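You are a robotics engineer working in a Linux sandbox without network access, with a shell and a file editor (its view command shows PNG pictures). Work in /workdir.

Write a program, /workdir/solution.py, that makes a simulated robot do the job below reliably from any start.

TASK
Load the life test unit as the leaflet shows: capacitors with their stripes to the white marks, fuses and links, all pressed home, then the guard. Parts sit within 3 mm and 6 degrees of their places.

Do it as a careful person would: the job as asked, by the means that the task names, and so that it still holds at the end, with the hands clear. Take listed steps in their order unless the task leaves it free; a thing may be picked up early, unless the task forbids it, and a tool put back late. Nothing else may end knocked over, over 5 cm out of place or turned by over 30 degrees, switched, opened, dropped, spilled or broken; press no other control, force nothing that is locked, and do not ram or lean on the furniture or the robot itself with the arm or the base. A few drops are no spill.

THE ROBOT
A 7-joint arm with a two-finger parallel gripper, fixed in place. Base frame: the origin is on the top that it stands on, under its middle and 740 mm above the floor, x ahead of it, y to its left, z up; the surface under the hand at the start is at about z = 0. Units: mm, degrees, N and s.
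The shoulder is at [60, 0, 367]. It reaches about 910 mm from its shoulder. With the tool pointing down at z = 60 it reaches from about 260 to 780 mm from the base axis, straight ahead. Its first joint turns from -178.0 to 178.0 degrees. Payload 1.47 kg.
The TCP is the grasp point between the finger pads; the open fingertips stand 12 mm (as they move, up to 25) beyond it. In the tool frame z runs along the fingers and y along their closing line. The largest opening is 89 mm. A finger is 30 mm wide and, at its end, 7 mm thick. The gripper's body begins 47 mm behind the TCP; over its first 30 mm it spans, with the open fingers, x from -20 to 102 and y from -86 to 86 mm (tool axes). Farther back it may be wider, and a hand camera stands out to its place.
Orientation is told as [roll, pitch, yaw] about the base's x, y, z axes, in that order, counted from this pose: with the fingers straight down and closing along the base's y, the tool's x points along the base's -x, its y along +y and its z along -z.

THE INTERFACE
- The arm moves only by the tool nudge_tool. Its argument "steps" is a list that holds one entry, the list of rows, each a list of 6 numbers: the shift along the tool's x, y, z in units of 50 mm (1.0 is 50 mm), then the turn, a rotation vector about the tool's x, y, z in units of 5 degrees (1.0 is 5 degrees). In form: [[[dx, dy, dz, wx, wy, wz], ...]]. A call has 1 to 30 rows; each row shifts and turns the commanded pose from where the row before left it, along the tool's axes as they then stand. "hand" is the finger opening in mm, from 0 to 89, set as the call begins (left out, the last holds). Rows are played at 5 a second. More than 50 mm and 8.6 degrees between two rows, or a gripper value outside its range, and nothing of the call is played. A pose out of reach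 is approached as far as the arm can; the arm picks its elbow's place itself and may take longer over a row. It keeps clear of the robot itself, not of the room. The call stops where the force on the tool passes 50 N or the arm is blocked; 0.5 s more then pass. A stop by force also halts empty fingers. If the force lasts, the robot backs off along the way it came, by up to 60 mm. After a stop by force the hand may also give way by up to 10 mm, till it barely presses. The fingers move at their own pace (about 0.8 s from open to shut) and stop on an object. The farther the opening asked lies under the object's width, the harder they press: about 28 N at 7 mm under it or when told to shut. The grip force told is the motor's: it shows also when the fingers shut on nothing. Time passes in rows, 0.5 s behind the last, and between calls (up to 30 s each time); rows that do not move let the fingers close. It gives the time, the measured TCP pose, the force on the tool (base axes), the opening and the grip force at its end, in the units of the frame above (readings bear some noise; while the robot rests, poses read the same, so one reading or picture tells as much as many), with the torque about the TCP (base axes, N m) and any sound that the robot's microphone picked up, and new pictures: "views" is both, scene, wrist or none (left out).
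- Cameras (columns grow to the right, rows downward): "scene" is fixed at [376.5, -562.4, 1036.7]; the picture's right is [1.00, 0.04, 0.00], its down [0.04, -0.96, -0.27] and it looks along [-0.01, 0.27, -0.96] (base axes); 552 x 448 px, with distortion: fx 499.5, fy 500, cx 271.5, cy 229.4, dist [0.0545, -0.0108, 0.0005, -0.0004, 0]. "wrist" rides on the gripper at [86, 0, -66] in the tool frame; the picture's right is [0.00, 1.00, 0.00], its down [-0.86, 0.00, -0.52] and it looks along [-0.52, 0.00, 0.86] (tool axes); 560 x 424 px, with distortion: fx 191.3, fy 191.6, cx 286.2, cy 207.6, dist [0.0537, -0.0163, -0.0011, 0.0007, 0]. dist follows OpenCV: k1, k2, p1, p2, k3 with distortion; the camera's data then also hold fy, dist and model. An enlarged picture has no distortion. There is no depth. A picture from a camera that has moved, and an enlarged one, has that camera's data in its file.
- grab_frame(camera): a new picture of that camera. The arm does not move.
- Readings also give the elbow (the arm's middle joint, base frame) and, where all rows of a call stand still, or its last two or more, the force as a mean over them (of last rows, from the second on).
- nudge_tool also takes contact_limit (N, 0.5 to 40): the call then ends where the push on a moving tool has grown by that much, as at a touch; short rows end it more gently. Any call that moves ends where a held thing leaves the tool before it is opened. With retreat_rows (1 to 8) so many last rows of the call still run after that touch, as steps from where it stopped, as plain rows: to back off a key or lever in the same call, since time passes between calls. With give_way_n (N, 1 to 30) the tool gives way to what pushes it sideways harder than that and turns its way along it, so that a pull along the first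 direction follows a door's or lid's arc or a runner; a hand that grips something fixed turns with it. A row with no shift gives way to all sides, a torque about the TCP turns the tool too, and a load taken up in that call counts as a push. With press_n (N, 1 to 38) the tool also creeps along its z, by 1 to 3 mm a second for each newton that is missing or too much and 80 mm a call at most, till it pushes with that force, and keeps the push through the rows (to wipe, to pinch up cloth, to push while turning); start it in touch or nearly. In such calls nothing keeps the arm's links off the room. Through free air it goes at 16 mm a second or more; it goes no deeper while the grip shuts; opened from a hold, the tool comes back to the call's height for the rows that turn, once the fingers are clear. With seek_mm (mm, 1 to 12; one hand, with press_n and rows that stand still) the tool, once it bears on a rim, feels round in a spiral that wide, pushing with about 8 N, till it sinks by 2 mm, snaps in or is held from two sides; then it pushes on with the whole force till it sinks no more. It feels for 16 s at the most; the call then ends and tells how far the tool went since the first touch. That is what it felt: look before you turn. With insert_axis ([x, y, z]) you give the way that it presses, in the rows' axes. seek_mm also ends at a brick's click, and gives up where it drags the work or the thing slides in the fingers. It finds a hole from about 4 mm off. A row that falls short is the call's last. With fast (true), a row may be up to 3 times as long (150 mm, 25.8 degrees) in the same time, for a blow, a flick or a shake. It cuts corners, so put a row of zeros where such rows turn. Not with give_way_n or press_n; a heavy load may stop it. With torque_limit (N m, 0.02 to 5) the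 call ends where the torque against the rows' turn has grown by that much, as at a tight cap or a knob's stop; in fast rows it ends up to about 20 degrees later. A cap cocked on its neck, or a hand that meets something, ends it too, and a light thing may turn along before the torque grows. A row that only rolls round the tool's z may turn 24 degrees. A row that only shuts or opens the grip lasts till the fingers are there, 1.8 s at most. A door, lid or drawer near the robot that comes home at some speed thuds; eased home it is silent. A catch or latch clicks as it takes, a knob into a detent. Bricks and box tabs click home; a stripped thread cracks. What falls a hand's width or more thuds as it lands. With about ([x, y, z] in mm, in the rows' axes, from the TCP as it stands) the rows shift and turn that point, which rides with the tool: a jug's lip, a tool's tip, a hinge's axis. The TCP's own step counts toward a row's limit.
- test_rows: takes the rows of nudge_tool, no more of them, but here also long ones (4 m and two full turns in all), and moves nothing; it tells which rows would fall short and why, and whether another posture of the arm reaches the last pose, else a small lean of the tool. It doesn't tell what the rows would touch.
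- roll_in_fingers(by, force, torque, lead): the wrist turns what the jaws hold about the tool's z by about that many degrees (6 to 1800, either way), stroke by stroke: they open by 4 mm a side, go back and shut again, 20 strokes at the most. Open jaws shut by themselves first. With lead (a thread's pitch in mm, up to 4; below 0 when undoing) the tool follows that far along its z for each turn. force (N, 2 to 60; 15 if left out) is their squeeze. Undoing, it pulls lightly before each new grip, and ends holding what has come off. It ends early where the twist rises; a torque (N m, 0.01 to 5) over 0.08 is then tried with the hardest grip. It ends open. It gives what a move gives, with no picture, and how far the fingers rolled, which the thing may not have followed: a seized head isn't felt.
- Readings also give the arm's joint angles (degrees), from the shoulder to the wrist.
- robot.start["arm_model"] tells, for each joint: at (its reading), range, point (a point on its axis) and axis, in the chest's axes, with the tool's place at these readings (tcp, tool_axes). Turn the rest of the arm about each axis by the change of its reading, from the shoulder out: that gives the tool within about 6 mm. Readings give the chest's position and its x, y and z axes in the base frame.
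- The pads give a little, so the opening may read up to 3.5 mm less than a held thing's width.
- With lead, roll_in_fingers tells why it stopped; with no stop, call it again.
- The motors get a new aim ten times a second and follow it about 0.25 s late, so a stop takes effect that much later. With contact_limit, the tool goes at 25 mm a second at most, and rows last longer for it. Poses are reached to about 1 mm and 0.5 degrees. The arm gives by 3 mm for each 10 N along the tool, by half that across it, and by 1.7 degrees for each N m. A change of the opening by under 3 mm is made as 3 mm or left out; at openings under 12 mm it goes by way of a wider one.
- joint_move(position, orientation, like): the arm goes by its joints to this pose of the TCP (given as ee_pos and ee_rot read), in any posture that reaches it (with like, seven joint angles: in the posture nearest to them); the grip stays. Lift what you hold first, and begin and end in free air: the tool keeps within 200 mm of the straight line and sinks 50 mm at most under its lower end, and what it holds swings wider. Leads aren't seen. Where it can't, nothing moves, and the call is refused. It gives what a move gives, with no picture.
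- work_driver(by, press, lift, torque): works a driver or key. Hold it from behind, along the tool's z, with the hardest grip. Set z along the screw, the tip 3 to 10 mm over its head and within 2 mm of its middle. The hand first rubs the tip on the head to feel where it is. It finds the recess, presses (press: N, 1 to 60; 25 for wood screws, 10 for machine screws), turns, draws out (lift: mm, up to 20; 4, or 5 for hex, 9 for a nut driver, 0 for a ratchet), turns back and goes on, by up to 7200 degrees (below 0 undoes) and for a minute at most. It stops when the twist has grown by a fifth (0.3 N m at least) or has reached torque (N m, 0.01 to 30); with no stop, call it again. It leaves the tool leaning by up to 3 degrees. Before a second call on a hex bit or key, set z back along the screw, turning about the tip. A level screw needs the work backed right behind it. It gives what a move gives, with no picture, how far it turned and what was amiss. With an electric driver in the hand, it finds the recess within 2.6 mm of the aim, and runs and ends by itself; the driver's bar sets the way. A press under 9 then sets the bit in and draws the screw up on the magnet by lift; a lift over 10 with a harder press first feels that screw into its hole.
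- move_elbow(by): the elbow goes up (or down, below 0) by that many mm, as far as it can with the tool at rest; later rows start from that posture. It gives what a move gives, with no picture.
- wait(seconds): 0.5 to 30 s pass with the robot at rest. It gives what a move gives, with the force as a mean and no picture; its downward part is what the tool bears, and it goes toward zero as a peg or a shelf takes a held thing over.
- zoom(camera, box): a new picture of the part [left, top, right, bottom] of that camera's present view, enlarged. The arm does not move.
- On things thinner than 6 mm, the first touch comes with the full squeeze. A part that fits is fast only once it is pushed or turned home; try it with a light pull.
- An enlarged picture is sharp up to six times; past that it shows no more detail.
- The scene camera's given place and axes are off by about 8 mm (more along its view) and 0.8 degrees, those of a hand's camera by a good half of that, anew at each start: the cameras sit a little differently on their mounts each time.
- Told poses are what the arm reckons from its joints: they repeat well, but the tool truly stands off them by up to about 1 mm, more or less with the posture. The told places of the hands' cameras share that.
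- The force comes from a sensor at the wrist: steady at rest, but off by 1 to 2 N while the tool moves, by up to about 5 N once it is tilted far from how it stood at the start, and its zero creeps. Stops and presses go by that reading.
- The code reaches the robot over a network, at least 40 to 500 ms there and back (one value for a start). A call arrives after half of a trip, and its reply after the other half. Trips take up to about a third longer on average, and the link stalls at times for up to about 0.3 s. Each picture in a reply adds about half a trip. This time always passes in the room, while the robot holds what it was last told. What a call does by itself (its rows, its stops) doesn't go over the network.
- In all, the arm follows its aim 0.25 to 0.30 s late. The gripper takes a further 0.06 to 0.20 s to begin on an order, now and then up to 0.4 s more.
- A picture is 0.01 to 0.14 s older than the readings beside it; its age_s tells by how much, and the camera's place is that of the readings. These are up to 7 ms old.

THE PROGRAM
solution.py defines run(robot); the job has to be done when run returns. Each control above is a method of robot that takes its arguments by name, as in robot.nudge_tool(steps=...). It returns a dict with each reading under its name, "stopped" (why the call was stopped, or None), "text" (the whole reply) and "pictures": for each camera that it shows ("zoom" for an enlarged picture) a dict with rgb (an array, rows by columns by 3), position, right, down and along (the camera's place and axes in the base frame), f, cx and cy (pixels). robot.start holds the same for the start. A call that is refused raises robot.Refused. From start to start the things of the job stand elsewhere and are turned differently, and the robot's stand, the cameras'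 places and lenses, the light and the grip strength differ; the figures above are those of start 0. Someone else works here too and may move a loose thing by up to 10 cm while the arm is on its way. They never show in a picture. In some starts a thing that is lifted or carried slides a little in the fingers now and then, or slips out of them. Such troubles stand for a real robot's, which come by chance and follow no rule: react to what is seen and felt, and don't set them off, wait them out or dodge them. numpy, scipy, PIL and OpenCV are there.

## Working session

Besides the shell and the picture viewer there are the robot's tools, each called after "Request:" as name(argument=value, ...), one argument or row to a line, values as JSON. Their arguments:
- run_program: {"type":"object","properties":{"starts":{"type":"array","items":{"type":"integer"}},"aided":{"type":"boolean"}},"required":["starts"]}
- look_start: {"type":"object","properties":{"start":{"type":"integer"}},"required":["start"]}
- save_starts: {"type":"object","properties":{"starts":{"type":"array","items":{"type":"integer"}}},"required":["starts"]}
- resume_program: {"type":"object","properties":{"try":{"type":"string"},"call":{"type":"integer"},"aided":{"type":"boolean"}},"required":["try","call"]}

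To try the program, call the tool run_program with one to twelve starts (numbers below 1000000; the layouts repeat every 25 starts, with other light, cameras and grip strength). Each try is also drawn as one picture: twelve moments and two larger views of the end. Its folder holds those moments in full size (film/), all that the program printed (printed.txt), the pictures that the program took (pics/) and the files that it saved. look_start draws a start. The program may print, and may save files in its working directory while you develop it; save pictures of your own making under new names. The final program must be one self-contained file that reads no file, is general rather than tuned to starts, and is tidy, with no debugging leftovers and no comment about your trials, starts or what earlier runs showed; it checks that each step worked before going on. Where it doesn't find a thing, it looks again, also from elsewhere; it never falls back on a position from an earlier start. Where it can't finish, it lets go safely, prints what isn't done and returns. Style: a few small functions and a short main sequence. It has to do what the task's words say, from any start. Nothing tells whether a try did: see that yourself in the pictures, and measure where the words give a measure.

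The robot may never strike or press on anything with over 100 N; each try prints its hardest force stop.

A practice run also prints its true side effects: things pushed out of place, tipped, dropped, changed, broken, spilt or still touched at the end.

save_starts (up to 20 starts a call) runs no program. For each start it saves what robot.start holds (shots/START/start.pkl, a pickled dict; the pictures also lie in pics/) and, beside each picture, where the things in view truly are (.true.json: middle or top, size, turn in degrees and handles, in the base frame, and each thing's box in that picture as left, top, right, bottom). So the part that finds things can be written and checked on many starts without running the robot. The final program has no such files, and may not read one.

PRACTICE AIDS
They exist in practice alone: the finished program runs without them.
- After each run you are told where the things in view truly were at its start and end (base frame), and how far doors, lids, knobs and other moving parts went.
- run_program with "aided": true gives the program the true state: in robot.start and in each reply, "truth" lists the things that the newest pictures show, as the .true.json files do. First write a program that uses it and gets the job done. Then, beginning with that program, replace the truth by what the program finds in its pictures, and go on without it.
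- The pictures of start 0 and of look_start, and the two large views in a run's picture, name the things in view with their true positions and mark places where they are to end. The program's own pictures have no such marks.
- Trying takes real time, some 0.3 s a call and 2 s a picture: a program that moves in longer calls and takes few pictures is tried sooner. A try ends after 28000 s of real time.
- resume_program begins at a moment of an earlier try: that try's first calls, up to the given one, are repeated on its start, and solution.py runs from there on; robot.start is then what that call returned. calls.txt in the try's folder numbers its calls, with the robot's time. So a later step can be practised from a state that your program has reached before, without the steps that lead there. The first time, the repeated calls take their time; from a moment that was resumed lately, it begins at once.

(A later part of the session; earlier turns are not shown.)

```bash
cd /workdir; cat src/a_geometry.py src/b_things.py src/c_arm.py
```

```text
"""Load the life test unit: capacitors, fuses, links, then the guard.

All lengths are in mm. Poses are 4 x 4 matrices; most helpers also take stacks of them.
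"""
import time
from collections import namedtuple
from contextlib import suppress
from copy import copy
from functools import cache

import cv2
import numpy as np
from scipy.optimize import least_squares
from scipy.spatial import ConvexHull
from scipy.spatial.transform import Rotation


class Setback(Exception):
    """A step did not work; the caller may look again and try anew."""


class Moved(Setback):
    """The part is not quite where it was measured."""


TROUBLES = (Setback, ArithmeticError, LookupError, ValueError)  # a blank or odd picture can upset the fits, too
PATIENCE = 4 * 3600  # seconds after which a step that has failed is not tried again


# ---------------------------------------------------------------- poses and solids

DOWN = np.diag([-1.0, 1.0, -1.0])
UP = np.array([0.0, 0.0, 1.0])
RANDOM = np.random.default_rng(0)


def pose(R=np.eye(3), p=(0, 0, 0)):
    R, p = np.asarray(R, float), np.asarray(p, float)
    T = np.zeros(np.broadcast_shapes(R.shape[:-2], p.shape[:-1]) + (4, 4))
    T[..., :3, :3], T[..., :3, 3], T[..., 3, 3] = R, p, 1
    return T


def shift(x=0.0, y=0.0, z=0.0):
    return pose(p=np.stack(np.broadcast_arrays(x, y, z), -1))


def rotation(vector):
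    vector = np.asarray(vector, float)
    return Rotation.from_rotvec(vector.reshape(-1, 3)).as_matrix().reshape(vector.shape + (3,))


def turn(axis, degrees):
    return pose(rotation(np.radians(degrees)[..., None] * np.eye(3)["xyz".index(axis)]))


def twist(v):
    """The pose for a shift (mm) and a rotation vector (degrees)."""
    return pose(rotation(np.radians(v[..., 3:])), v[..., :3])


def untwist(T):
    vector = Rotation.from_matrix(T[..., :3, :3].reshape(-1, 3, 3)).as_rotvec(degrees=True)
    return np.concatenate([T[..., :3, 3], vector.reshape(T.shape[:-2] + (3,))], -1)


def inverse(T):
    R = np.swapaxes(T[..., :3, :3], -1, -2)
    return pose(R, -(R @ T[..., :3, 3:])[..., 0])


def apply(T, points):
    """Carry n x 3 points by one pose, or by each of a stack of poses."""
    return np.asarray(points, float) @ np.swapaxes(T[..., :3, :3], -1, -2) + T[..., None, :3, 3]


def flat(x, y, yaw, z=0.0):
    return shift(x, y, z) @ turn("z", yaw)


def heading(T):
    return np.degrees(np.arctan2(T[..., 1, 0], T[..., 0, 0]))


def norm(v):
    return np.sqrt((np.asarray(v, float) ** 2).sum(-1))


def ramp(values, zero, one):
    return np.clip((values - zero) / (one - zero), 0, 1).astype(np.float32)


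def apart(A, B):
    """Distance (mm) and angle (degrees) between two poses."""
    d = untwist(inverse(A) @ B)
    return norm(d[..., :3]), norm(d[..., 3:])


def grid(*axes):
    return np.stack(np.meshgrid(*axes, indexing="ij"), -1).reshape(-1, len(axes)).astype(float)


def circle(radius, z, degrees=np.arange(0, 360, 11.25)):
    a = np.radians(degrees)
    return np.c_[radius * np.sin(a), -radius * np.cos(a), z + 0 * a]


Solid = namedtuple("Solid", "pose half round")


def block(frame, x, y, length, width, low, high, round=False):
    """An upright box, or a cylinder, in the given frame."""
    return Solid(frame @ shift(x, y, (low + high) / 2), np.array([length, width, high - low]) / 2, round)


def distance(solid, points):
    q = (points - solid.pose[:3, 3]) @ solid.pose[:3, :3]
    if solid.round:
        q = np.stack([np.hypot(q[..., 0], q[..., 1]), q[..., 2]], -1)
    q = np.abs(q) - solid.half[int(solid.round):]
    return norm(np.maximum(q, 0)) + np.minimum(q.max(-1), 0)


def clearance(centres, radii, solids, far=40.0):
    """The least gap between each set of spheres and the solids, counted up to `far`."""
    sets = centres.reshape((-1,) + centres.shape[-2:])
    gap = np.full(len(sets), far)
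    middle = sets.mean(1)
    reach = (norm(sets - middle[:, None]) + radii).max(1)
    for solid in solids:
        near = np.flatnonzero(distance(solid, middle) - reach < gap)
        gap[near] = np.minimum(gap[near], (distance(solid, sets[near]) - radii).min(-1))
    return gap.reshape(centres.shape[:-2])


# ---------------------------------------------------------------- the things of the job

# A part's frame lies in the middle of its body: z up as fitted, x across, the stripe towards -y.
Kind = namedtuple("Kind", "colour family size pin_length bevel")
BLUE = Kind("blue", "capacitor", (30, 30, 40), 6, 1.3)
BROWN = Kind("brown", "capacitor", (25, 25, 32), 6, 1.3)
YELLOW = Kind("yellow", "fuse", (28.8, 8.8, 20.8), 11.2, 1.0)
RED = Kind("red", "fuse", (28.8, 8.8, 20.8), 11.2, 1.0)
ORANGE = Kind("orange", "fuse", (28.8, 8.8, 20.8), 11.2, 1.0)
LINK = Kind("white", "link", (30, 11.2, 22), 12, 2.0)
GUARD = Kind("red", "guard", (50, 13, 23), 0, 1.3)
KINDS = [GUARD, BLUE, BROWN, YELLOW, RED, ORANGE, LINK]

# The sockets in the leaflet's order: kind, place on the unit, height of the seat above the table.
Socket = namedtuple("Socket", "kind x y z")
SOCKETS = [Socket(BLUE, -58, 56, 36), Socket(BROWN, 0, 56, 36), Socket(BLUE, 58, 56, 36),
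           Socket(BROWN, -58, 6, 36), Socket(BLUE, 0, 6, 36), Socket(BROWN, 58, 6, 36),
           Socket(YELLOW, -58, -48, 42), Socket(RED, 0, -48, 42), Socket(ORANGE, 58, -48, 42),
           Socket(LINK, -29, -82, 42), Socket(LINK, 29, -82, 42)]
BOARD_TOP, PCB_TOP, COLLAR_TOP, TAB_TOP, RING_TOP, SLOT_TOP = 12.0, 36.0, 47.0, 47.0, 20.0, 25.0
RINGS = [(-295, -30, 32), (-235, -30, 27), (-175, -30, 32), (-295, 60, 27), (-235, 60, 32), (-175, 60, 27)]
SLOTS = [(175, -25, 36, 13), (235, -25, 36, 13), (295, -25, 36, 13), (190, -80, 35, 16), (260, -80, 35, 16)]
GUARD_DROP, GUARD_Y = 60.5, 31
LEAFLET_SIZE, LEAFLET_LEAN = (420, 305), 30

ROOM = [block(np.eye(4), 0, 0, 4000, 4000, -200, 0)]
CLUTTER = [block(np.eye(4), 0, 0, 4000, 4000, -200, 62)]
STAND = [block(np.eye(4), 0, 45, 280, 352, 75, 100), block(np.eye(4), 0, 0, 214, 214, 0, 75, True),
         block(np.eye(4), 60, 0, 130, 130, 100, 420, True), block(np.eye(4), -80, 165, 110, 110, 100, 1500, True)]


def name_of(kind):
    return f"{kind.colour} {kind.family}" if kind.family in ("capacitor", "fuse") else kind.family


def kit_solids(kit):
    return ([block(kit, 0, 0, 700, 320, 0, BOARD_TOP)]
            + [block(kit, x, y, d, d, 0, RING_TOP, True) for x, y, d in RINGS]
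            + [block(kit, x, y, a, b, 0, SLOT_TOP) for x, y, a, b in SLOTS])


def unit_solids(unit):
    solids = [block(unit, 0, 0, 230, 200, 0, PCB_TOP)]
    for kind, x, y, z in SOCKETS:
        if kind.family == "capacitor":
            solids.append(block(unit, x, y, kind.size[0] + 8, kind.size[0] + 8, 0, COLLAR_TOP, True))
        else:
            solids.append(block(unit, x, y, 37, 18, 0, z))
    for sx, sy in grid([-1, 1], [-1, 1]):
        solids += [block(unit, 84 * sx, GUARD_Y + 56.5 * sy, 17, 6, 0, TAB_TOP),
                   block(unit, 98 * sx, GUARD_Y + 40 * sy, 6, 17, 0, TAB_TOP)]
    return solids


def leaflet_solids(foot):
    """`foot` lies at the middle of the leaflet's lower edge, with y towards its back."""
    width, height = LEAFLET_SIZE
    return [block(foot @ turn("x", -LEAFLET_LEAN), 0, 60, width + 20, 126, -20, height + 8)]


def part_solids(kind, T):
    width, depth, height = kind.size
    if kind is GUARD:
        return [block(T, 0, 0, width, depth, -12, 12), block(T, 0, 0, 190, 108, -GUARD_DROP, -11)]
    pins = (12, 12) if kind.family == "capacitor" else (24, 4)
    return [block(T, 0, 0, width, depth, -height / 2, height / 2, kind.family == "capacitor"),
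            block(T, 0, 0, *pins, -height / 2 - kind.pin_length, -height / 2)]


def seat(unit, socket):
    """The pose of a part that is pressed home in this socket."""
    return unit @ shift(socket.x, socket.y, socket.z + socket.kind.size[2] / 2)


def guard_seats(unit):
    """The poses of the guard's handle, either way round, when it stands between its tabs."""
    return unit @ flat(0, GUARD_Y, np.array([0, 180]), PCB_TOP + GUARD_DROP)


# ---------------------------------------------------------------- the arm and its hand

def fingertip(opening):
    """How far the fingertips stand beyond the TCP; they swing on 55 mm links."""
    return np.sqrt(55.0 ** 2 - (opening / 2 - 9) ** 2) - 29.3


def finger_spheres(opening, shut_to=None):
    """Spheres (x, y, z, radius) that cover both fingers while they shut from one opening to another."""
    spheres = []
    for width in {opening, opening if shut_to is None else shut_to}:
        pad = [(x, y, z, 1.5) for x, y, z in grid(np.linspace(-14.5, 14.5, 7), [1.5, 5.5], [-1.5, -6])]
        back = [(x, 7, z, 7) for x, z in grid([-9, 0, 9], [-17, -26, -35, -46])]
        edge = [(x, y, z, 2) for x, y, z in grid([-14, 14], [2, 12], [-12, -19, -27, -37])]
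        link = [(0, 14 + 7.5 * i, -47 - 6.5 * i, 8) for i in range(5)]
        finger = np.array(pad + back + edge + link) + [0, width / 2, fingertip(width), 0]
        spheres += [finger, finger * [1, -1, 1, 1]]
    return np.concatenate(spheres)


PALM = np.array([(x * (14 + 0.12 * (-59 - z)), y, z, 13) for x, y, z in
                 grid([-1, 1], [-39, -20, 0, 20, 39], [-59, -78, -98, -120, -142])]
                + [(-47, y, z, 8) for y, z in grid([-9, 9], [-87, -98, -110])]
                + [(0, 0, -168, 48), (0, -44, -162, 12), (93, 0, -84, 21), (72, 0, -101, 9), (57, 0, -113, 9)])


def hand_spheres(opening, shut_to=None):
    return np.concatenate([finger_spheres(opening, shut_to), PALM])


def gap_of(spheres, T, solids):
    return clearance(apply(T, spheres[:, :3]), spheres[:, 3], solids)


class Arm:
    """Kinematics from robot.start['arm_model']; joint angles are in degrees."""

    def __init__(self, start):
        model = start["arm_model"]
        chest = pose(np.transpose(start["chest axes"]), start["chest position"])
        self.zero, self.limits = np.array(model["at"]), np.array(model["range"]).T
        self.points = apply(chest, model["point"])
        self.axes = np.array(model["axis"]) @ chest[:3, :3].T
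        self.axes /= norm(self.axes)[:, None]
        self.tool = tool_pose(start)
        shoulder, _, _, elbow, wrist, _, flange = self.points
        fore = self.axes[4] * np.sign(self.axes[4] @ (elbow - wrist))
        back = self.axes[6] * np.sign(self.axes[6] @ (flange - self.tool[:3, 3]))
        self.links = ([(2, shoulder + (elbow - shoulder) * s, 65) for s in (0.45, 0.7, 1)]
                      + [(3, (elbow + wrist + 240 * fore) / 2, 62)]
                      + [(4, wrist + s * fore, 50) for s in (240, 180, 120, 60)] + [(4, wrist, 52)]
                      + [(5, flange + s * back, 47) for s in (50, 90, 125)] + [(4, wrist - 62 * self.axes[5], 44)])
        self.radii = np.array([link[2] for link in self.links], float)

    def chain(self, q):
        """The motion of each link since the start, for a stack of postures."""
        R = rotation(np.radians(q - self.zero)[..., None] * self.axes)
        steps = pose(R, self.points - (R @ self.points[..., None])[..., 0])
        for i in range(1, 7):
            steps[:, i] = steps[:, i - 1] @ steps[:, i]
        return steps

    def forward(self, q):
        return self.chain(q)[:, 6] @ self.tool

    def solve(self, targets, q, rounds=45):
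        """Damped least squares from the postures q; also tells which of them arrived."""
        q = np.array(q, float)
        low, high = self.limits[0] + 7, self.limits[1] - 7
        low[3], high[3] = 24, 164
        for step in range(rounds + 1):
            chain = self.chain(q)
            T = chain[:, 6] @ self.tool
            spin = untwist(targets @ inverse(T))[:, 3:]
            error = np.concatenate([targets[..., :3, 3] - T[:, :3, 3], 4 * spin], 1)
            if step == rounds or norm(error).max() < 0.1:
                break
            axes = (chain[..., :3, :3] @ self.axes[..., None])[..., 0]
            points = (chain[..., :3, :3] @ self.points[..., None])[..., 0] + chain[..., :3, 3]
            J = np.concatenate([np.radians(np.cross(axes, T[:, None, :3, 3] - points)), 4 * axes], 2)
            J[((q <= low) & ((J @ error[..., None])[..., 0] < 0)) | ((q >= high) & ((J @ error[..., None])[..., 0] > 0))] = 0
            change = (J @ np.linalg.solve(np.swapaxes(J, 1, 2) @ J + 0.05 * np.eye(6), error[..., None]))[..., 0]
            q += change / np.maximum(1, np.abs(change).max(1, keepdims=True) / 25)
            if step < rounds // 2 and rounds > 20:
                q[:, ::2] = (q[:, ::2] + 180) % 360 - 180
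                q[:, 1::2] = np.clip(q[:, 1::2], low[1::2], high[1::2])
            else:
                q = np.clip(q, low, high)
        return q, norm(error) < 1.0

    def room(self, q, solids):
        """The least gap between the arm's links and the solids, its stand or its own hand."""
        chain = self.chain(q)
        centres = np.stack([apply(chain[:, i], [c])[:, 0] for i, c, _ in self.links], 1)
        palm = apply(chain[:, 6] @ self.tool, [(0, 0, -100), (93, 0, -84), (0, 0, -10), (0, 0, -230)])
        own = norm(palm[:, :, None] - centres[:, None, :4]) - self.radii[:4] - np.array([60, 25, 50, 50])[:, None]
        camera = norm(palm[:, 1:2] - centres[:, 4:9]) - self.radii[4:9] - 22
        return np.min([clearance(centres[:, 1:], self.radii[1:], solids + STAND), own.min((1, 2)), camera.min(1)], 0)

    def postures(self, targets, solids, near):
        """For each target the handiest clear posture, and its cost (infinite where there is none)."""
        seeds = np.array([(-0.7 * a, 25, a, 105, b, c, 0) for a, b, c in
                          [(0, 0, 50), (0, 80, 70), (0, -80, 70), (0, 0, -30), (0, 0, 130),
                           (60, -40, 70), (-60, 40, 70), (0, 170, 40)]], float)
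        wrist = apply(targets, [(0, 0, -250)])[:, 0] - self.points[0]
        near = np.broadcast_to(near, (len(targets), 7))[:, None]
        q = np.concatenate([np.tile(seeds, (len(targets), 1, 1)), near], 1)
        q[:, :-1, 0] += np.degrees(np.arctan2(wrist[:, 1], wrist[:, 0]))[:, None]
        q, each, near = q.reshape(-1, 7), np.repeat(targets, q.shape[1], 0), np.repeat(near[:, 0], q.shape[1], 0)
        q[:, 6] = (q[:, 6] + heading(inverse(self.forward(q)) @ each) + 180) % 360 - 180
        q, arrived = self.solve(each, q)
        room = self.room(q, solids)
        margin = np.minimum(q - self.limits[0], self.limits[1] - q)
        cost = (np.abs(q - near).max(1) / 150 + np.abs(q[:, 2]) / 90 + (np.maximum(25 - margin, 0) / 12).sum(1)
                + (40 - room) / 15 + 2 * ramp(q[:, 3], 50, 20) + 3 * ramp(q[:, 3], 153, 165) + ramp(np.abs(q[:, 4]), 120, 180))
        cost = np.where(arrived & (room > 6), cost, np.inf).reshape(len(targets), -1)
        best = cost.argmin(1)
        return q.reshape(len(targets), -1, 7)[np.arange(len(targets)), best], cost.min(1)

    def gaps(self, q, spheres, solids):
        """The least gap round the arm and round the spheres that ride on its tool."""
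        return np.minimum(self.room(q, solids), gap_of(spheres, self.forward(q), solids + STAND))

    def route(self, start, goal, spheres, solids):
        """Postures to pass so that straight runs of the joints keep clear; the goal comes last."""
        def gaps(q):
            return self.gaps(q, spheres, solids)

        def clear(a, b):
            steps = np.linspace(0, 1, int(np.abs(b - a).max() / 2.5) + 3)[:, None]
            q = a + (b - a) * steps
            ends = norm(self.forward(q)[:, None, :3, 3] - places)
            return (gaps(q) > np.minimum(22, (slack + 0.2 * ends).min(1))).all()

        places = self.forward(np.array([start, goal]))[:, :3, 3]
        slack = np.minimum(gaps(np.array([start, goal])), 22) - 4
        if slack[1] < -5:
            raise Setback("the goal of the move is not in free air")
        if clear(start, goal):
            return [goal]
        ends = np.array([start, goal])
        lifted = [self.solve(shift(z=rise) @ self.forward(ends), ends, 20)[0] for rise in (60, 140, 240)]
        firsts, lasts = [start] + [q[0] for q in lifted], [goal] + [q[1] for q in lifted]
        pairs = sorted(((i, j) for i in range(4) for j in range(4)), key=sum)[1:]
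        for i, j in pairs:
            if clear(firsts[i], lasts[j]) and clear(start, firsts[i]) and clear(lasts[j], goal):
                return [firsts[i]][:i] + [lasts[j]][:j] + [goal]
        vias = (start + goal) / 2 + RANDOM.normal(size=(300, 7)) * [30, 25, 30, 25, 50, 35, 20] + [0, -20, 0, -10, 0, 0, 0]
        vias = np.clip(vias, self.limits[0] + 25, self.limits[1] - 25)
        for via in vias[gaps(vias) > 39][:25]:
            ups = [next((i for i in range(4) if clear(q[i], via) and clear(q[0], q[i])), None) for q in (firsts, lasts)]
            if None not in ups:
                return [firsts[ups[0]]][:ups[0]] + [via] + [lasts[ups[1]]][:ups[1]] + [goal]
        raise Setback("no clear way for the arm")


def tool_pose(reading):
    return pose(Rotation.from_euler("xyz", reading["ee_rot"], degrees=True).as_matrix() @ DOWN, reading["ee_pos"])


class Hand:
    """The robot's controls, in terms of poses."""

    def __init__(self, robot):
        self.robot, self.reading, self.arm = robot, robot.start, Arm(robot.start)
        self.aim, self.load = self.pose, np.zeros((0, 4))

    def call(self, control, **arguments):
        try:
            reply = getattr(self.robot, control)(**arguments)
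        except self.robot.Refused as refusal:
            raise Setback(f"{control} was refused: {refusal}") from None
        if "ee_pos" in reply:
            self.reading = reply
        return reply

    @property
    def pose(self):
        return tool_pose(self.reading)

    @property
    def joints(self):
        return np.array(self.reading["joint angles"])

    @property
    def width(self):
        return self.reading["width"]

    @property
    def spheres(self):
        return np.concatenate([hand_spheres(self.width), self.load])

    @property
    def wrench(self):
        return np.r_[self.reading["ft_force"], self.reading["wrist_torque"]]

    def rest(self):
        self.call("wait", seconds=0.5)
        return self.wrench

    def grip(self, opening):
        self.call("nudge_tool", steps=[[[0] * 6]], hand=float(opening))

    def step(self, target):
        """Move the aim a little, whatever the force, and stay there for a steady reading."""
        row = untwist(inverse(self.aim) @ target) / [50, 50, 50, 5, 5, 5]
        stopped = self.call("nudge_tool", steps=[[row.tolist()] + [[0] * 6] * 2])["stopped"]
        self.aim = self.pose if stopped else target
        return stopped

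    def line(self, target, pace=20.0, **options):
        """Go straight to the target by `pace` mm a row; tells why it stopped, if it did."""
        way = untwist(inverse(self.aim) @ target)
        count = int(max(norm(way[:3]) / pace, norm(way[3:]) / 5)) + 1
        shifts = way[:3] / count @ rotation(np.radians(way[3:]) * np.arange(count)[:, None] / count)
        rows = np.c_[shifts / 50, np.tile(way[3:] / count / 5, (count, 1))].tolist()
        for first in range(0, count, 30):
            stopped = self.call("nudge_tool", steps=[rows[first:first + 30]], **options)["stopped"]
            if stopped:
                self.aim = self.pose
                return stopped
        self.aim = target
        return None

    def travel(self, target, solids, posture=None):
        """Go by the joints to a pose in free air, round whatever is in the way."""
        if posture is None:
            (posture,), (cost,) = self.arm.postures(target[None], solids, self.joints)
            if not np.isfinite(cost):
                raise Setback("the pose is out of reach")
        for via in self.arm.route(self.joints, posture, self.spheres, solids):
            for q in self.legs(self.joints, via):
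                self.swing(q, target if np.array_equal(q, posture) else None)

    def swing(self, q, target=None, splits=3):
        """One joint_move; where it is refused, the same way is tried in halves."""
        T = self.arm.forward(q[None])[0] if target is None else target
        angles = Rotation.from_matrix(T[:3, :3] @ DOWN).as_euler("xyz", degrees=True)
        try:
            reply = self.call("joint_move", position=T[:3, 3].tolist(), orientation=angles.tolist(), like=q.tolist())
        except Setback as setback:
            note("refused", setback, self.joints.round(), q.round(), self.pose, T)
            if not splits:
                raise
            self.swing((self.joints + q) / 2, None, splits - 1)
            return self.swing(q, target, splits - 1)
        self.aim = self.pose if reply["stopped"] else T
        if reply["stopped"]:
            raise Setback(f"the arm was stopped on its way: {reply['stopped']}")

    def legs(self, a, b):
        """Split a run of the joints till each piece is nearly straight, as joint_move wants it."""
        steps = np.linspace(0, 1, 11)[:, None]
        way = self.arm.forward(a + (b - a) * steps)[:, :3, 3]
        bulge = norm(way - (way[0] + (way[-1] - way[0]) * steps)).max()
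        if bulge < 130 and way[:, 2].min() > min(way[0, 2], way[-1, 2]) - 30:
            return [b]
        return self.legs(a, (a + b) / 2) + self.legs((a + b) / 2, b)
```

```bash
cd /workdir; cat src/i_work.py
```

```text
# ---------------------------------------------------------------- handling a part

def resting(T):
    """A prior for a part that lies as before, but may have been shifted and turned on the bench."""
    def residuals(poses, trust):
        change = poses - T
        return np.c_[1.5 * change[:, 2, 3], 15 * change[:, 2, :3], 0.1 * trust * change[:, :2, 3], 3 * trust * change[:, 0, :3]]
    return residuals


def clamped(kind, tool, grip, lens):
    """A prior for a part that is squared by the pads, but may have slid and tipped a little between them."""
    ray = inverse(grip)[:3, 3] - lens

    def residuals(poses, trust):
        held = inverse(tool) @ poses
        change = held - inverse(grip)
        square = held[:, 1, 2:3] if kind.family == "capacitor" else (held[:, :3, :3] @ grip[:3, 1])[:, ::2]
        return np.c_[20 * square, change[:, :3, 3] * [0.25 * trust, 0.2, 0.25 * trust], 1.8 * trust * change[:, :3, 3] @ ray / norm(ray),
                     25 * change[:, :3, 2], 25 * change[:, :3, 0]]
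    return residuals


class Worker:
    """Takes parts up, puts them down and presses them home."""

    def __init__(self, bench):
        self.bench, self.hand, self.eye = bench, bench.hand, bench.eye
        self.part = self.grip = self.first_grip = self.width = self.firm = self.put = None
        self.way_out, self.misses = UP, []
        self.deadline = time.monotonic() + PATIENCE

    @property
    def held_pose(self):
        return self.hand.pose @ inverse(self.grip)

    @property
    def holding(self):
        return self.part is not None and self.hand.width > (self.width - 3 if self.firm else 0.55 * self.width)

    def height_over(self, goal):
        return (self.held_pose - goal)[2, 3]

    def glide(self, target, pace=20.0):
        """A straight move that has to meet nothing; a jolt may stop it once."""
        if self.hand.line(target, pace, contact_limit=7) and self.hand.line(target, pace / 4, contact_limit=7):
            raise Setback("the hand met something")
        if self.part and not self.holding:
            raise Setback("the part has slipped out")

    def settle(self, target):
        """Go to the target, and once more by what is then missing."""
        self.glide(target)
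        self.hand.rest()
        far, angle = apart(self.hand.pose, target)
        note("settle", untwist(inverse(target) @ self.hand.pose).round(2))
        if far > 3 or angle > 2:
            raise Setback("the hand did not get to its place")
        if far > 0.6 or angle > 0.4:
            self.hand.aim = self.hand.pose
            self.glide(target)

    def take(self, part, move):
        hand = self.hand
        self.misses.append(part.pose @ move.grip)
        hand.grip(move.opening)
        hand.travel(pose(p=move.way_in * HOVER) @ part.pose @ move.grip, self.bench.solids(), move.postures[0])
        zero = hand.rest()
        view = self.eye.snap(part.place, 100 if part.kind is GUARD else 80)
        fit = refit(view, part.kind, part.pose, resting(part.pose), 2)
        far, angle = apart(part.pose, fit.pose)
        note("hover", part.kind, fit, far, angle, [view])
        if fit.support < 0.45 or far > 3.5 or angle > 7:
            self.misses.pop()
            raise Moved(part)
        if part.kind is not GUARD:
            part.pose = pose(p=(fit.pose - part.pose)[:3, 3] * [1, 1, 0]) @ part.pose
        tool, self.way_out = part.pose @ move.grip, move.way_in
        hand.line(pose(p=move.way_in * 8) @ tool, contact_limit=4)
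        stopped = hand.line(tool, 1.5, contact_limit=3) and hand.line(tool, 1.5, contact_limit=3)
        note("down", bool(stopped), (hand.pose - tool)[:3, 3], hand.reading["ft_force"], probe(hand, move.way_in) if stopped else "")
        if (hand.pose - tool)[:3, 3] @ move.way_in > 3:
            raise Setback("the fingers did not get down to the part")
        if stopped:
            hand.line(pose(p=0.8 * move.way_in) @ hand.pose)
        hand.grip(0)
        note("grip", hand.width, move.width, hand.reading["grasp_force"], hand.reading["ft_force"])
        if not (-3.5 if move.firm else -0.45 * move.width) < hand.width - move.width < (2 if move.firm else 4):
            raise Setback("the grip is not on the part")
        self.part, self.width, self.firm, self.put = part, hand.width, move.firm, move.goal @ move.grip
        self.bench.parts.remove(part)
        self.hold(inverse(part.pose) @ hand.pose)
        self.first_grip = self.grip
        self.draw_up(move.way_in, zero)
        hand.line(pose(p=move.way_in * (HOVER - 13)) @ hand.aim, 10)
        self.check_hold()
        self.misses.pop()

    def draw_up(self, way, zero):
        """Lift the part off its place; if it is caught, ease it loose with a steady light pull."""
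        hand = self.hand
        clear = pose(p=13 * way) @ hand.aim
        if not hand.line(clear, 1.5, contact_limit=4):
            return
        for _ in range(100):
            pull = (zero - hand.wrench)[:3] @ way
            note("  pull", (clear - hand.pose)[:3, 3] @ way, pull, hand.width)
            if pull < 3 and (clear - hand.pose)[:3, 3] @ way < 1:
                return
            hand.step(pose(p=way * np.clip((5.5 - pull) / 2.5, -1, 2)) @ hand.aim)
        raise Setback(f"the {name_of(self.part.kind)} is caught")

    def hold(self, grip):
        self.grip = grip
        corners = grid(*[np.linspace(-1, 1, 7 if self.part.kind is GUARD else 3)] * 3)
        points = [apply(solid.pose, corners * solid.half) for solid in part_solids(self.part.kind, inverse(grip))]
        self.hand.load = np.insert(np.vstack(points), 3, 1.0, axis=1)

    def check_hold(self):
        """See how the part sits in the fingers now."""
        self.hand.rest()
        if not self.holding:
            raise Setback("the part has slipped out")
        if not self.firm:
            return
        kind, expected = self.part.kind, self.hand.pose @ inverse(self.first_grip)
        view = self.eye.snap(expected[:3, 3], 70)
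        tool = self.eye.tool_at(view)
        fit = refit(view, kind, expected, clamped(kind, tool, self.first_grip, self.eye.on_tool[:3, 3]), 3)
        note("held", kind, fit, untwist(inverse(expected) @ fit.pose).round(1), [view])
        if fit.support < (0.3 if kind is GUARD else 0.5):
            raise Setback("the part in the fingers can't be made out")
        seen = inverse(fit.pose) @ tool
        far, angle = apart(self.first_grip, seen)
        if far > 2.5 or angle > (6 if kind is GUARD else 4):
            self.first_grip = seen
        self.hold(self.first_grip if kind is GUARD else seen)

    def carry(self, move, back=0):
        """Bring the held part over its goal; if the arm can, so much farther back along the tool."""
        hand, backs, solids = self.hand, np.array([back, back / 2, 0, 0]), self.bench.solids()
        aboves = shift(z=HOVER - backs / 2 + [0, 0, 0, 25]) @ move.goal @ self.grip @ shift(z=-backs)
        postures, arrived = hand.arm.solve(aboves, np.tile(move.postures[1], (4, 1)), 15)
        best = np.argmax(np.minimum(hand.arm.gaps(postures, hand.spheres, solids), 5) + 100 * arrived)
        hand.travel(aboves[best], solids, postures[best] if arrived[best] else None)
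        self.way_out = UP
        self.check_hold()

    def sight_socket(self, socket):
        """The socket's offset as seen from this posture, and the covariance of what stays unsure in the aim."""
        unit = self.bench.unit
        middle = apply(unit, [socket[1:]])[0]
        view = self.eye.snap(middle, 90)
        points, pixels = spot(view, unit, socket_landmarks(socket), 4)
        ray = middle - view.pose[:3, 3]
        along = np.outer(ray[:2], ray[:2]) / norm(ray) ** 2
        offset, spread = np.zeros(2), 1.0 * np.eye(2) + 1.5 * along
        if len(points):
            seen = np.mean([view.at_height(u, p[2]) - p for p, u in zip(apply(unit, points), pixels)], 0)[:2]
            offset, spread = seen - (1 - ramp(-ray[2] / norm(ray), 0.4, 0.7)) * along @ seen, 0.3 * np.eye(2) + 1.5 * along
        note("sight", socket, len(points), offset, -ray[2] / norm(ray), [view])
        return shift(*offset), spread

    def bear_down(self, most, zero, steps):
        """Push down step by step with up to `most` newtons, yielding the force after each step.

        The arm gives outwards under a load, so it aims inwards by as much; it yields to sideways force and to twist.
        """
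        hand, load, foreseen = self.hand, np.zeros(6), 0
        inwards = (hand.arm.points[0] - hand.pose[:3, 3]) * [1, 1, 0]
        for _ in range(steps):
            depth = np.clip((most - load[2]) / 2.5, -0.5, 2.2)
            growth = load[2] + depth - foreseen
            foreseen += growth
            way = 0.28 * growth * inwards / norm(inwards) + 0.25 * load[:3] * [1, 1, 0] - depth * UP
            middle, spin = hand.pose[:3, 3], 0.0
            if self.part:
                middle = self.held_pose[:3, 3]
                torque = load[5] + np.cross(hand.pose[:3, 3] - middle, load[:3])[2] / 1000
                spin = np.clip(10 * torque, -1, 1) * (0.15 if self.part.kind is GUARD else 1)
            if hand.step(pose(p=middle + way) @ turn("z", spin) @ pose(p=-middle) @ hand.aim):
                return
            load = hand.wrench - zero
            yield load[2]

    def peck(self, aim, rim):
        """Lower the part till it touches. The force reading wavers on the move, so a light stop is tried again."""
        for force, above in ((1.5, -np.inf), (3.5, rim - 3), (3.5, rim + 1.5)):
            if self.height_over(aim) > above:
                self.hand.line(shift(z=rim - 7) @ aim @ self.grip, 0.6, contact_limit=force)
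                note("peck", force, (self.held_pose - self.goal)[:3, 3], bool(self.hand.reading["stopped"]), self.hand.wrench.round(2))
        return self.height_over(aim)

    def feel_in(self, goal, rim, play, spread):
        """Peck at the likeliest places till the part sinks in; a miss stands about `rim` mm above the goal."""
        hand, places = self.hand, grid(*[np.arange(-4.5, 4.6, 0.25)] * 2)
        chance = (1 + (places @ np.linalg.inv(spread) * places).sum(1) / 5) ** -3.5
        covers = np.exp(-0.5 * (norm(places[:, None] - places) / (0.8 * play)) ** 2)
        self.glide(shift(z=rim + 18) @ goal @ self.grip)
        self.settle(shift(z=rim + 3.5) @ goal @ self.grip)
        zero, touches = hand.rest(), [rim, rim]
        note(setattr(self, "goal", goal))
        for count in range(PECKS):
            aim = shift(*places[(covers @ chance).argmax()]) @ goal
            if count:
                hand.line(shift(z=max(2, rim + 2.5 - self.height_over(goal))) @ hand.aim, 3)
                if count % 8 == 0:
                    self.check_hold()
                hand.aim, tool = hand.pose, aim @ self.grip
                hand.line(pose(tool[:3, :3], np.r_[tool[:2, 3], hand.pose[2, 3]]))
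            height, top = self.peck(aim, rim), np.median(touches)
            at = (self.held_pose - goal)[:2, 3]
            if rim - 3 < height < top - 0.6:
                for step, _ in enumerate(self.bear_down(7, zero, 9)):
                    note("  ease", untwist(inverse(goal) @ hand.aim @ inverse(self.grip)).round(1), untwist(inverse(goal) @ self.held_pose).round(1), (hand.wrench - zero).round(2))
                    if self.height_over(goal) < rim - 3 or (step > 2 and self.height_over(goal) > top - 1):
                        break
            if self.height_over(goal) < rim - 3:
                return
            if height > rim + 3 or not self.holding:
                break
            touches.append(height)
            chance *= 1 - 0.9 * np.exp(-0.5 * (norm(places - at) / play) ** 4)
        raise Setback(f"the {name_of(self.part.kind)} does not go in")

    def sink(self, goal, force):
        """Lower the held part till it bears, a little past the goal at most; tells how high it stays."""
        for _ in range(3):
            self.hand.line(shift(z=-self.height_over(goal) - 3) @ self.hand.pose, 0.8, contact_limit=force)
            note("sink", (self.held_pose - goal)[:3, 3], bool(self.hand.reading["stopped"]), self.hand.reading["ft_force"])
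            if self.height_over(goal) < 4:
                break
        return self.height_over(goal)

    def release(self, way):
        hand, part = self.hand, self.part
        part.pose = self.held_pose
        hand.grip(self.width + 7)
        self.part, self.way_out, hand.load = None, way, hand.load[:0]
        self.bench.parts.append(part)
        self.glide(pose(p=way * HOVER) @ hand.pose)

    def set_down(self, part, move):
        """Move a part to a ring or to a free place."""
        self.take(part, move)
        self.carry(move)
        if part.kind.family == "capacitor" and move.goal[2, 2] > 0.9 and move.firm:
            self.feel_in(move.goal, part.kind.pin_length, 2.0, 1.5 * np.eye(2))
        else:
            self.glide(shift(z=11 if move.firm else 18) @ move.goal @ self.grip)
        if self.sink(move.goal, 2) > 7 and move.firm:
            raise Setback(f"the {name_of(part.kind)} does not come down on its place")
        self.release(move.way_out)

    def plug(self, part, move, socket):
        """Bring a part into its socket, as deep as the grip allows."""
        self.take(part, move)
        self.carry(move, 40)
        offset, spread = self.sight_socket(socket)
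        goal = offset @ move.goal
        if part.kind.family == "capacitor":
            self.feel_in(goal, COLLAR_TOP - PCB_TOP, 1.0, spread)
        else:
            self.feel_in(goal, LEAD_IN, 0.6, spread)
        self.sink(goal, 14 if lean_of(self.hand.pose) < 25 else 3.5)
        self.release(move.way_out)

    def press(self, part, socket):
        """Press a part home with the shut fingertips; tells whether it went down to its seat."""
        hand, home, solids = self.hand, seat(self.bench.unit, socket), self.bench.solids()
        tools = home @ shift(z=part.kind.size[2] / 2 + fingertip(0)) @ turn("z", [90, 270, 60, 120, 240, 300, 0, 180]) @ pose(DOWN)
        postures, costs = hand.arm.postures(shift(z=HOVER) @ tools, solids, hand.joints)
        best = np.argmin(costs + [0, 0, 0.2, 0.2, 0.2, 0.2, 1, 1])
        hand.travel(shift(z=HOVER) @ tools[best], solids, postures[best] if np.isfinite(costs[best]) else None)
        self.way_out = UP
        hand.grip(0)
        note("before press", [self.eye.snap(home[:3, 3], 80)])
        self.glide(shift(z=15) @ tools[best])
        hand.line(shift(z=-4) @ tools[best], 1.5, contact_limit=2.5)
        touch = hand.pose
        note("touch", (touch - tools[best])[:3, 3], hand.reading["ft_force"])
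        if not hand.reading["stopped"]:
            raise Setback(f"the {name_of(part.kind)} is not in its socket")
        firm = self.push()
        height = (hand.pose - tools[best])[2, 3]
        hand.line(pose(p=(hand.pose - touch)[:3, 3] * [0, 0, 1]) @ touch, 4)
        hand.line(shift(z=HOVER) @ tools[best], 15)
        hand.rest()
        view = self.eye.snap(home[:3, 3], 80)
        fit = refit(view, part.kind, home, resting(home), 2)
        note("home", part.kind, fit, firm, height, untwist(inverse(home) @ fit.pose).round(1), [view])
        if fit.support > 0.6:
            part.pose = fit.pose
        else:
            self.bench.remeasure(part)
        return firm and abs(height) < 2.6

    def push(self):
        """Push down harder and harder, till a little past a snap or to the full force; tells whether it came to that."""
        hand, start, past_snap = self.hand, self.hand.pose[:3, 3], 0
        for force in self.bear_down(40, hand.rest(), 24):
            note("  push", (hand.aim[:3, 3] - start).round(1), (hand.pose[:3, 3] - start).round(1), hand.wrench[:3].round(1), hand.reading.get("heard"))
            past_snap += past_snap > 0 or "snap" in hand.reading["text"]
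            if force > 37.5 or past_snap > 2:
                return True
            if norm((hand.pose[:3, 3] - start)[:2]) > 5:
                break
        return past_snap > 0 or bool(hand.reading["stopped"])

    def cover(self, guard, move):
        """Set the guard down between its tabs."""
        self.take(guard, move)
        self.carry(move)
        self.settle(shift(z=TAB_TOP - PCB_TOP + 12) @ move.goal @ self.grip)
        zero, borne = self.hand.rest(), 0
        if self.sink(move.goal, 2) > TAB_TOP - PCB_TOP + 9:
            raise Setback("the guard meets something above its tabs")
        for force in self.bear_down(9, zero, 14):
            note("  lower", untwist(inverse(move.goal) @ self.held_pose).round(1), self.hand.wrench.round(2), force)
            borne = borne + 1 if force > 5 else 0
            if borne > 2:
                break
        self.hand.line(self.hand.pose)
        self.release(move.way_out)
        self.hand.rest()
        view = self.eye.snap(guard.place, 100)
        fit = refit(view, GUARD, move.goal, resting(move.goal), 2)
        far, angle = apart(move.goal, fit.pose)
        note("home", GUARD, fit, far, angle, [view])
        if fit.support < 0.6 or far > 3 or angle > 4:
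            raise Setback("the guard does not sit in its place")

    def back_off(self):
        """After a setback: lay a held part back where it was taken, let go and lift the hand clear."""
        hand = self.hand
        hand.aim = hand.pose
        if self.holding:
            self.misses.append(self.put)
            self.way_out = UP
            with suppress(Setback):
                hand.line(shift(z=25) @ hand.pose, 5)
                hand.travel(shift(z=HOVER) @ self.part.pose @ self.grip, self.bench.solids())
        if self.holding:
            self.sink(self.part.pose, 2)
        self.part, hand.load = None, hand.load[:0]
        hand.grip(min(hand.width + 7, 89))
        hand.line(pose(p=self.way_out * HOVER) @ hand.pose, contact_limit=10)
```

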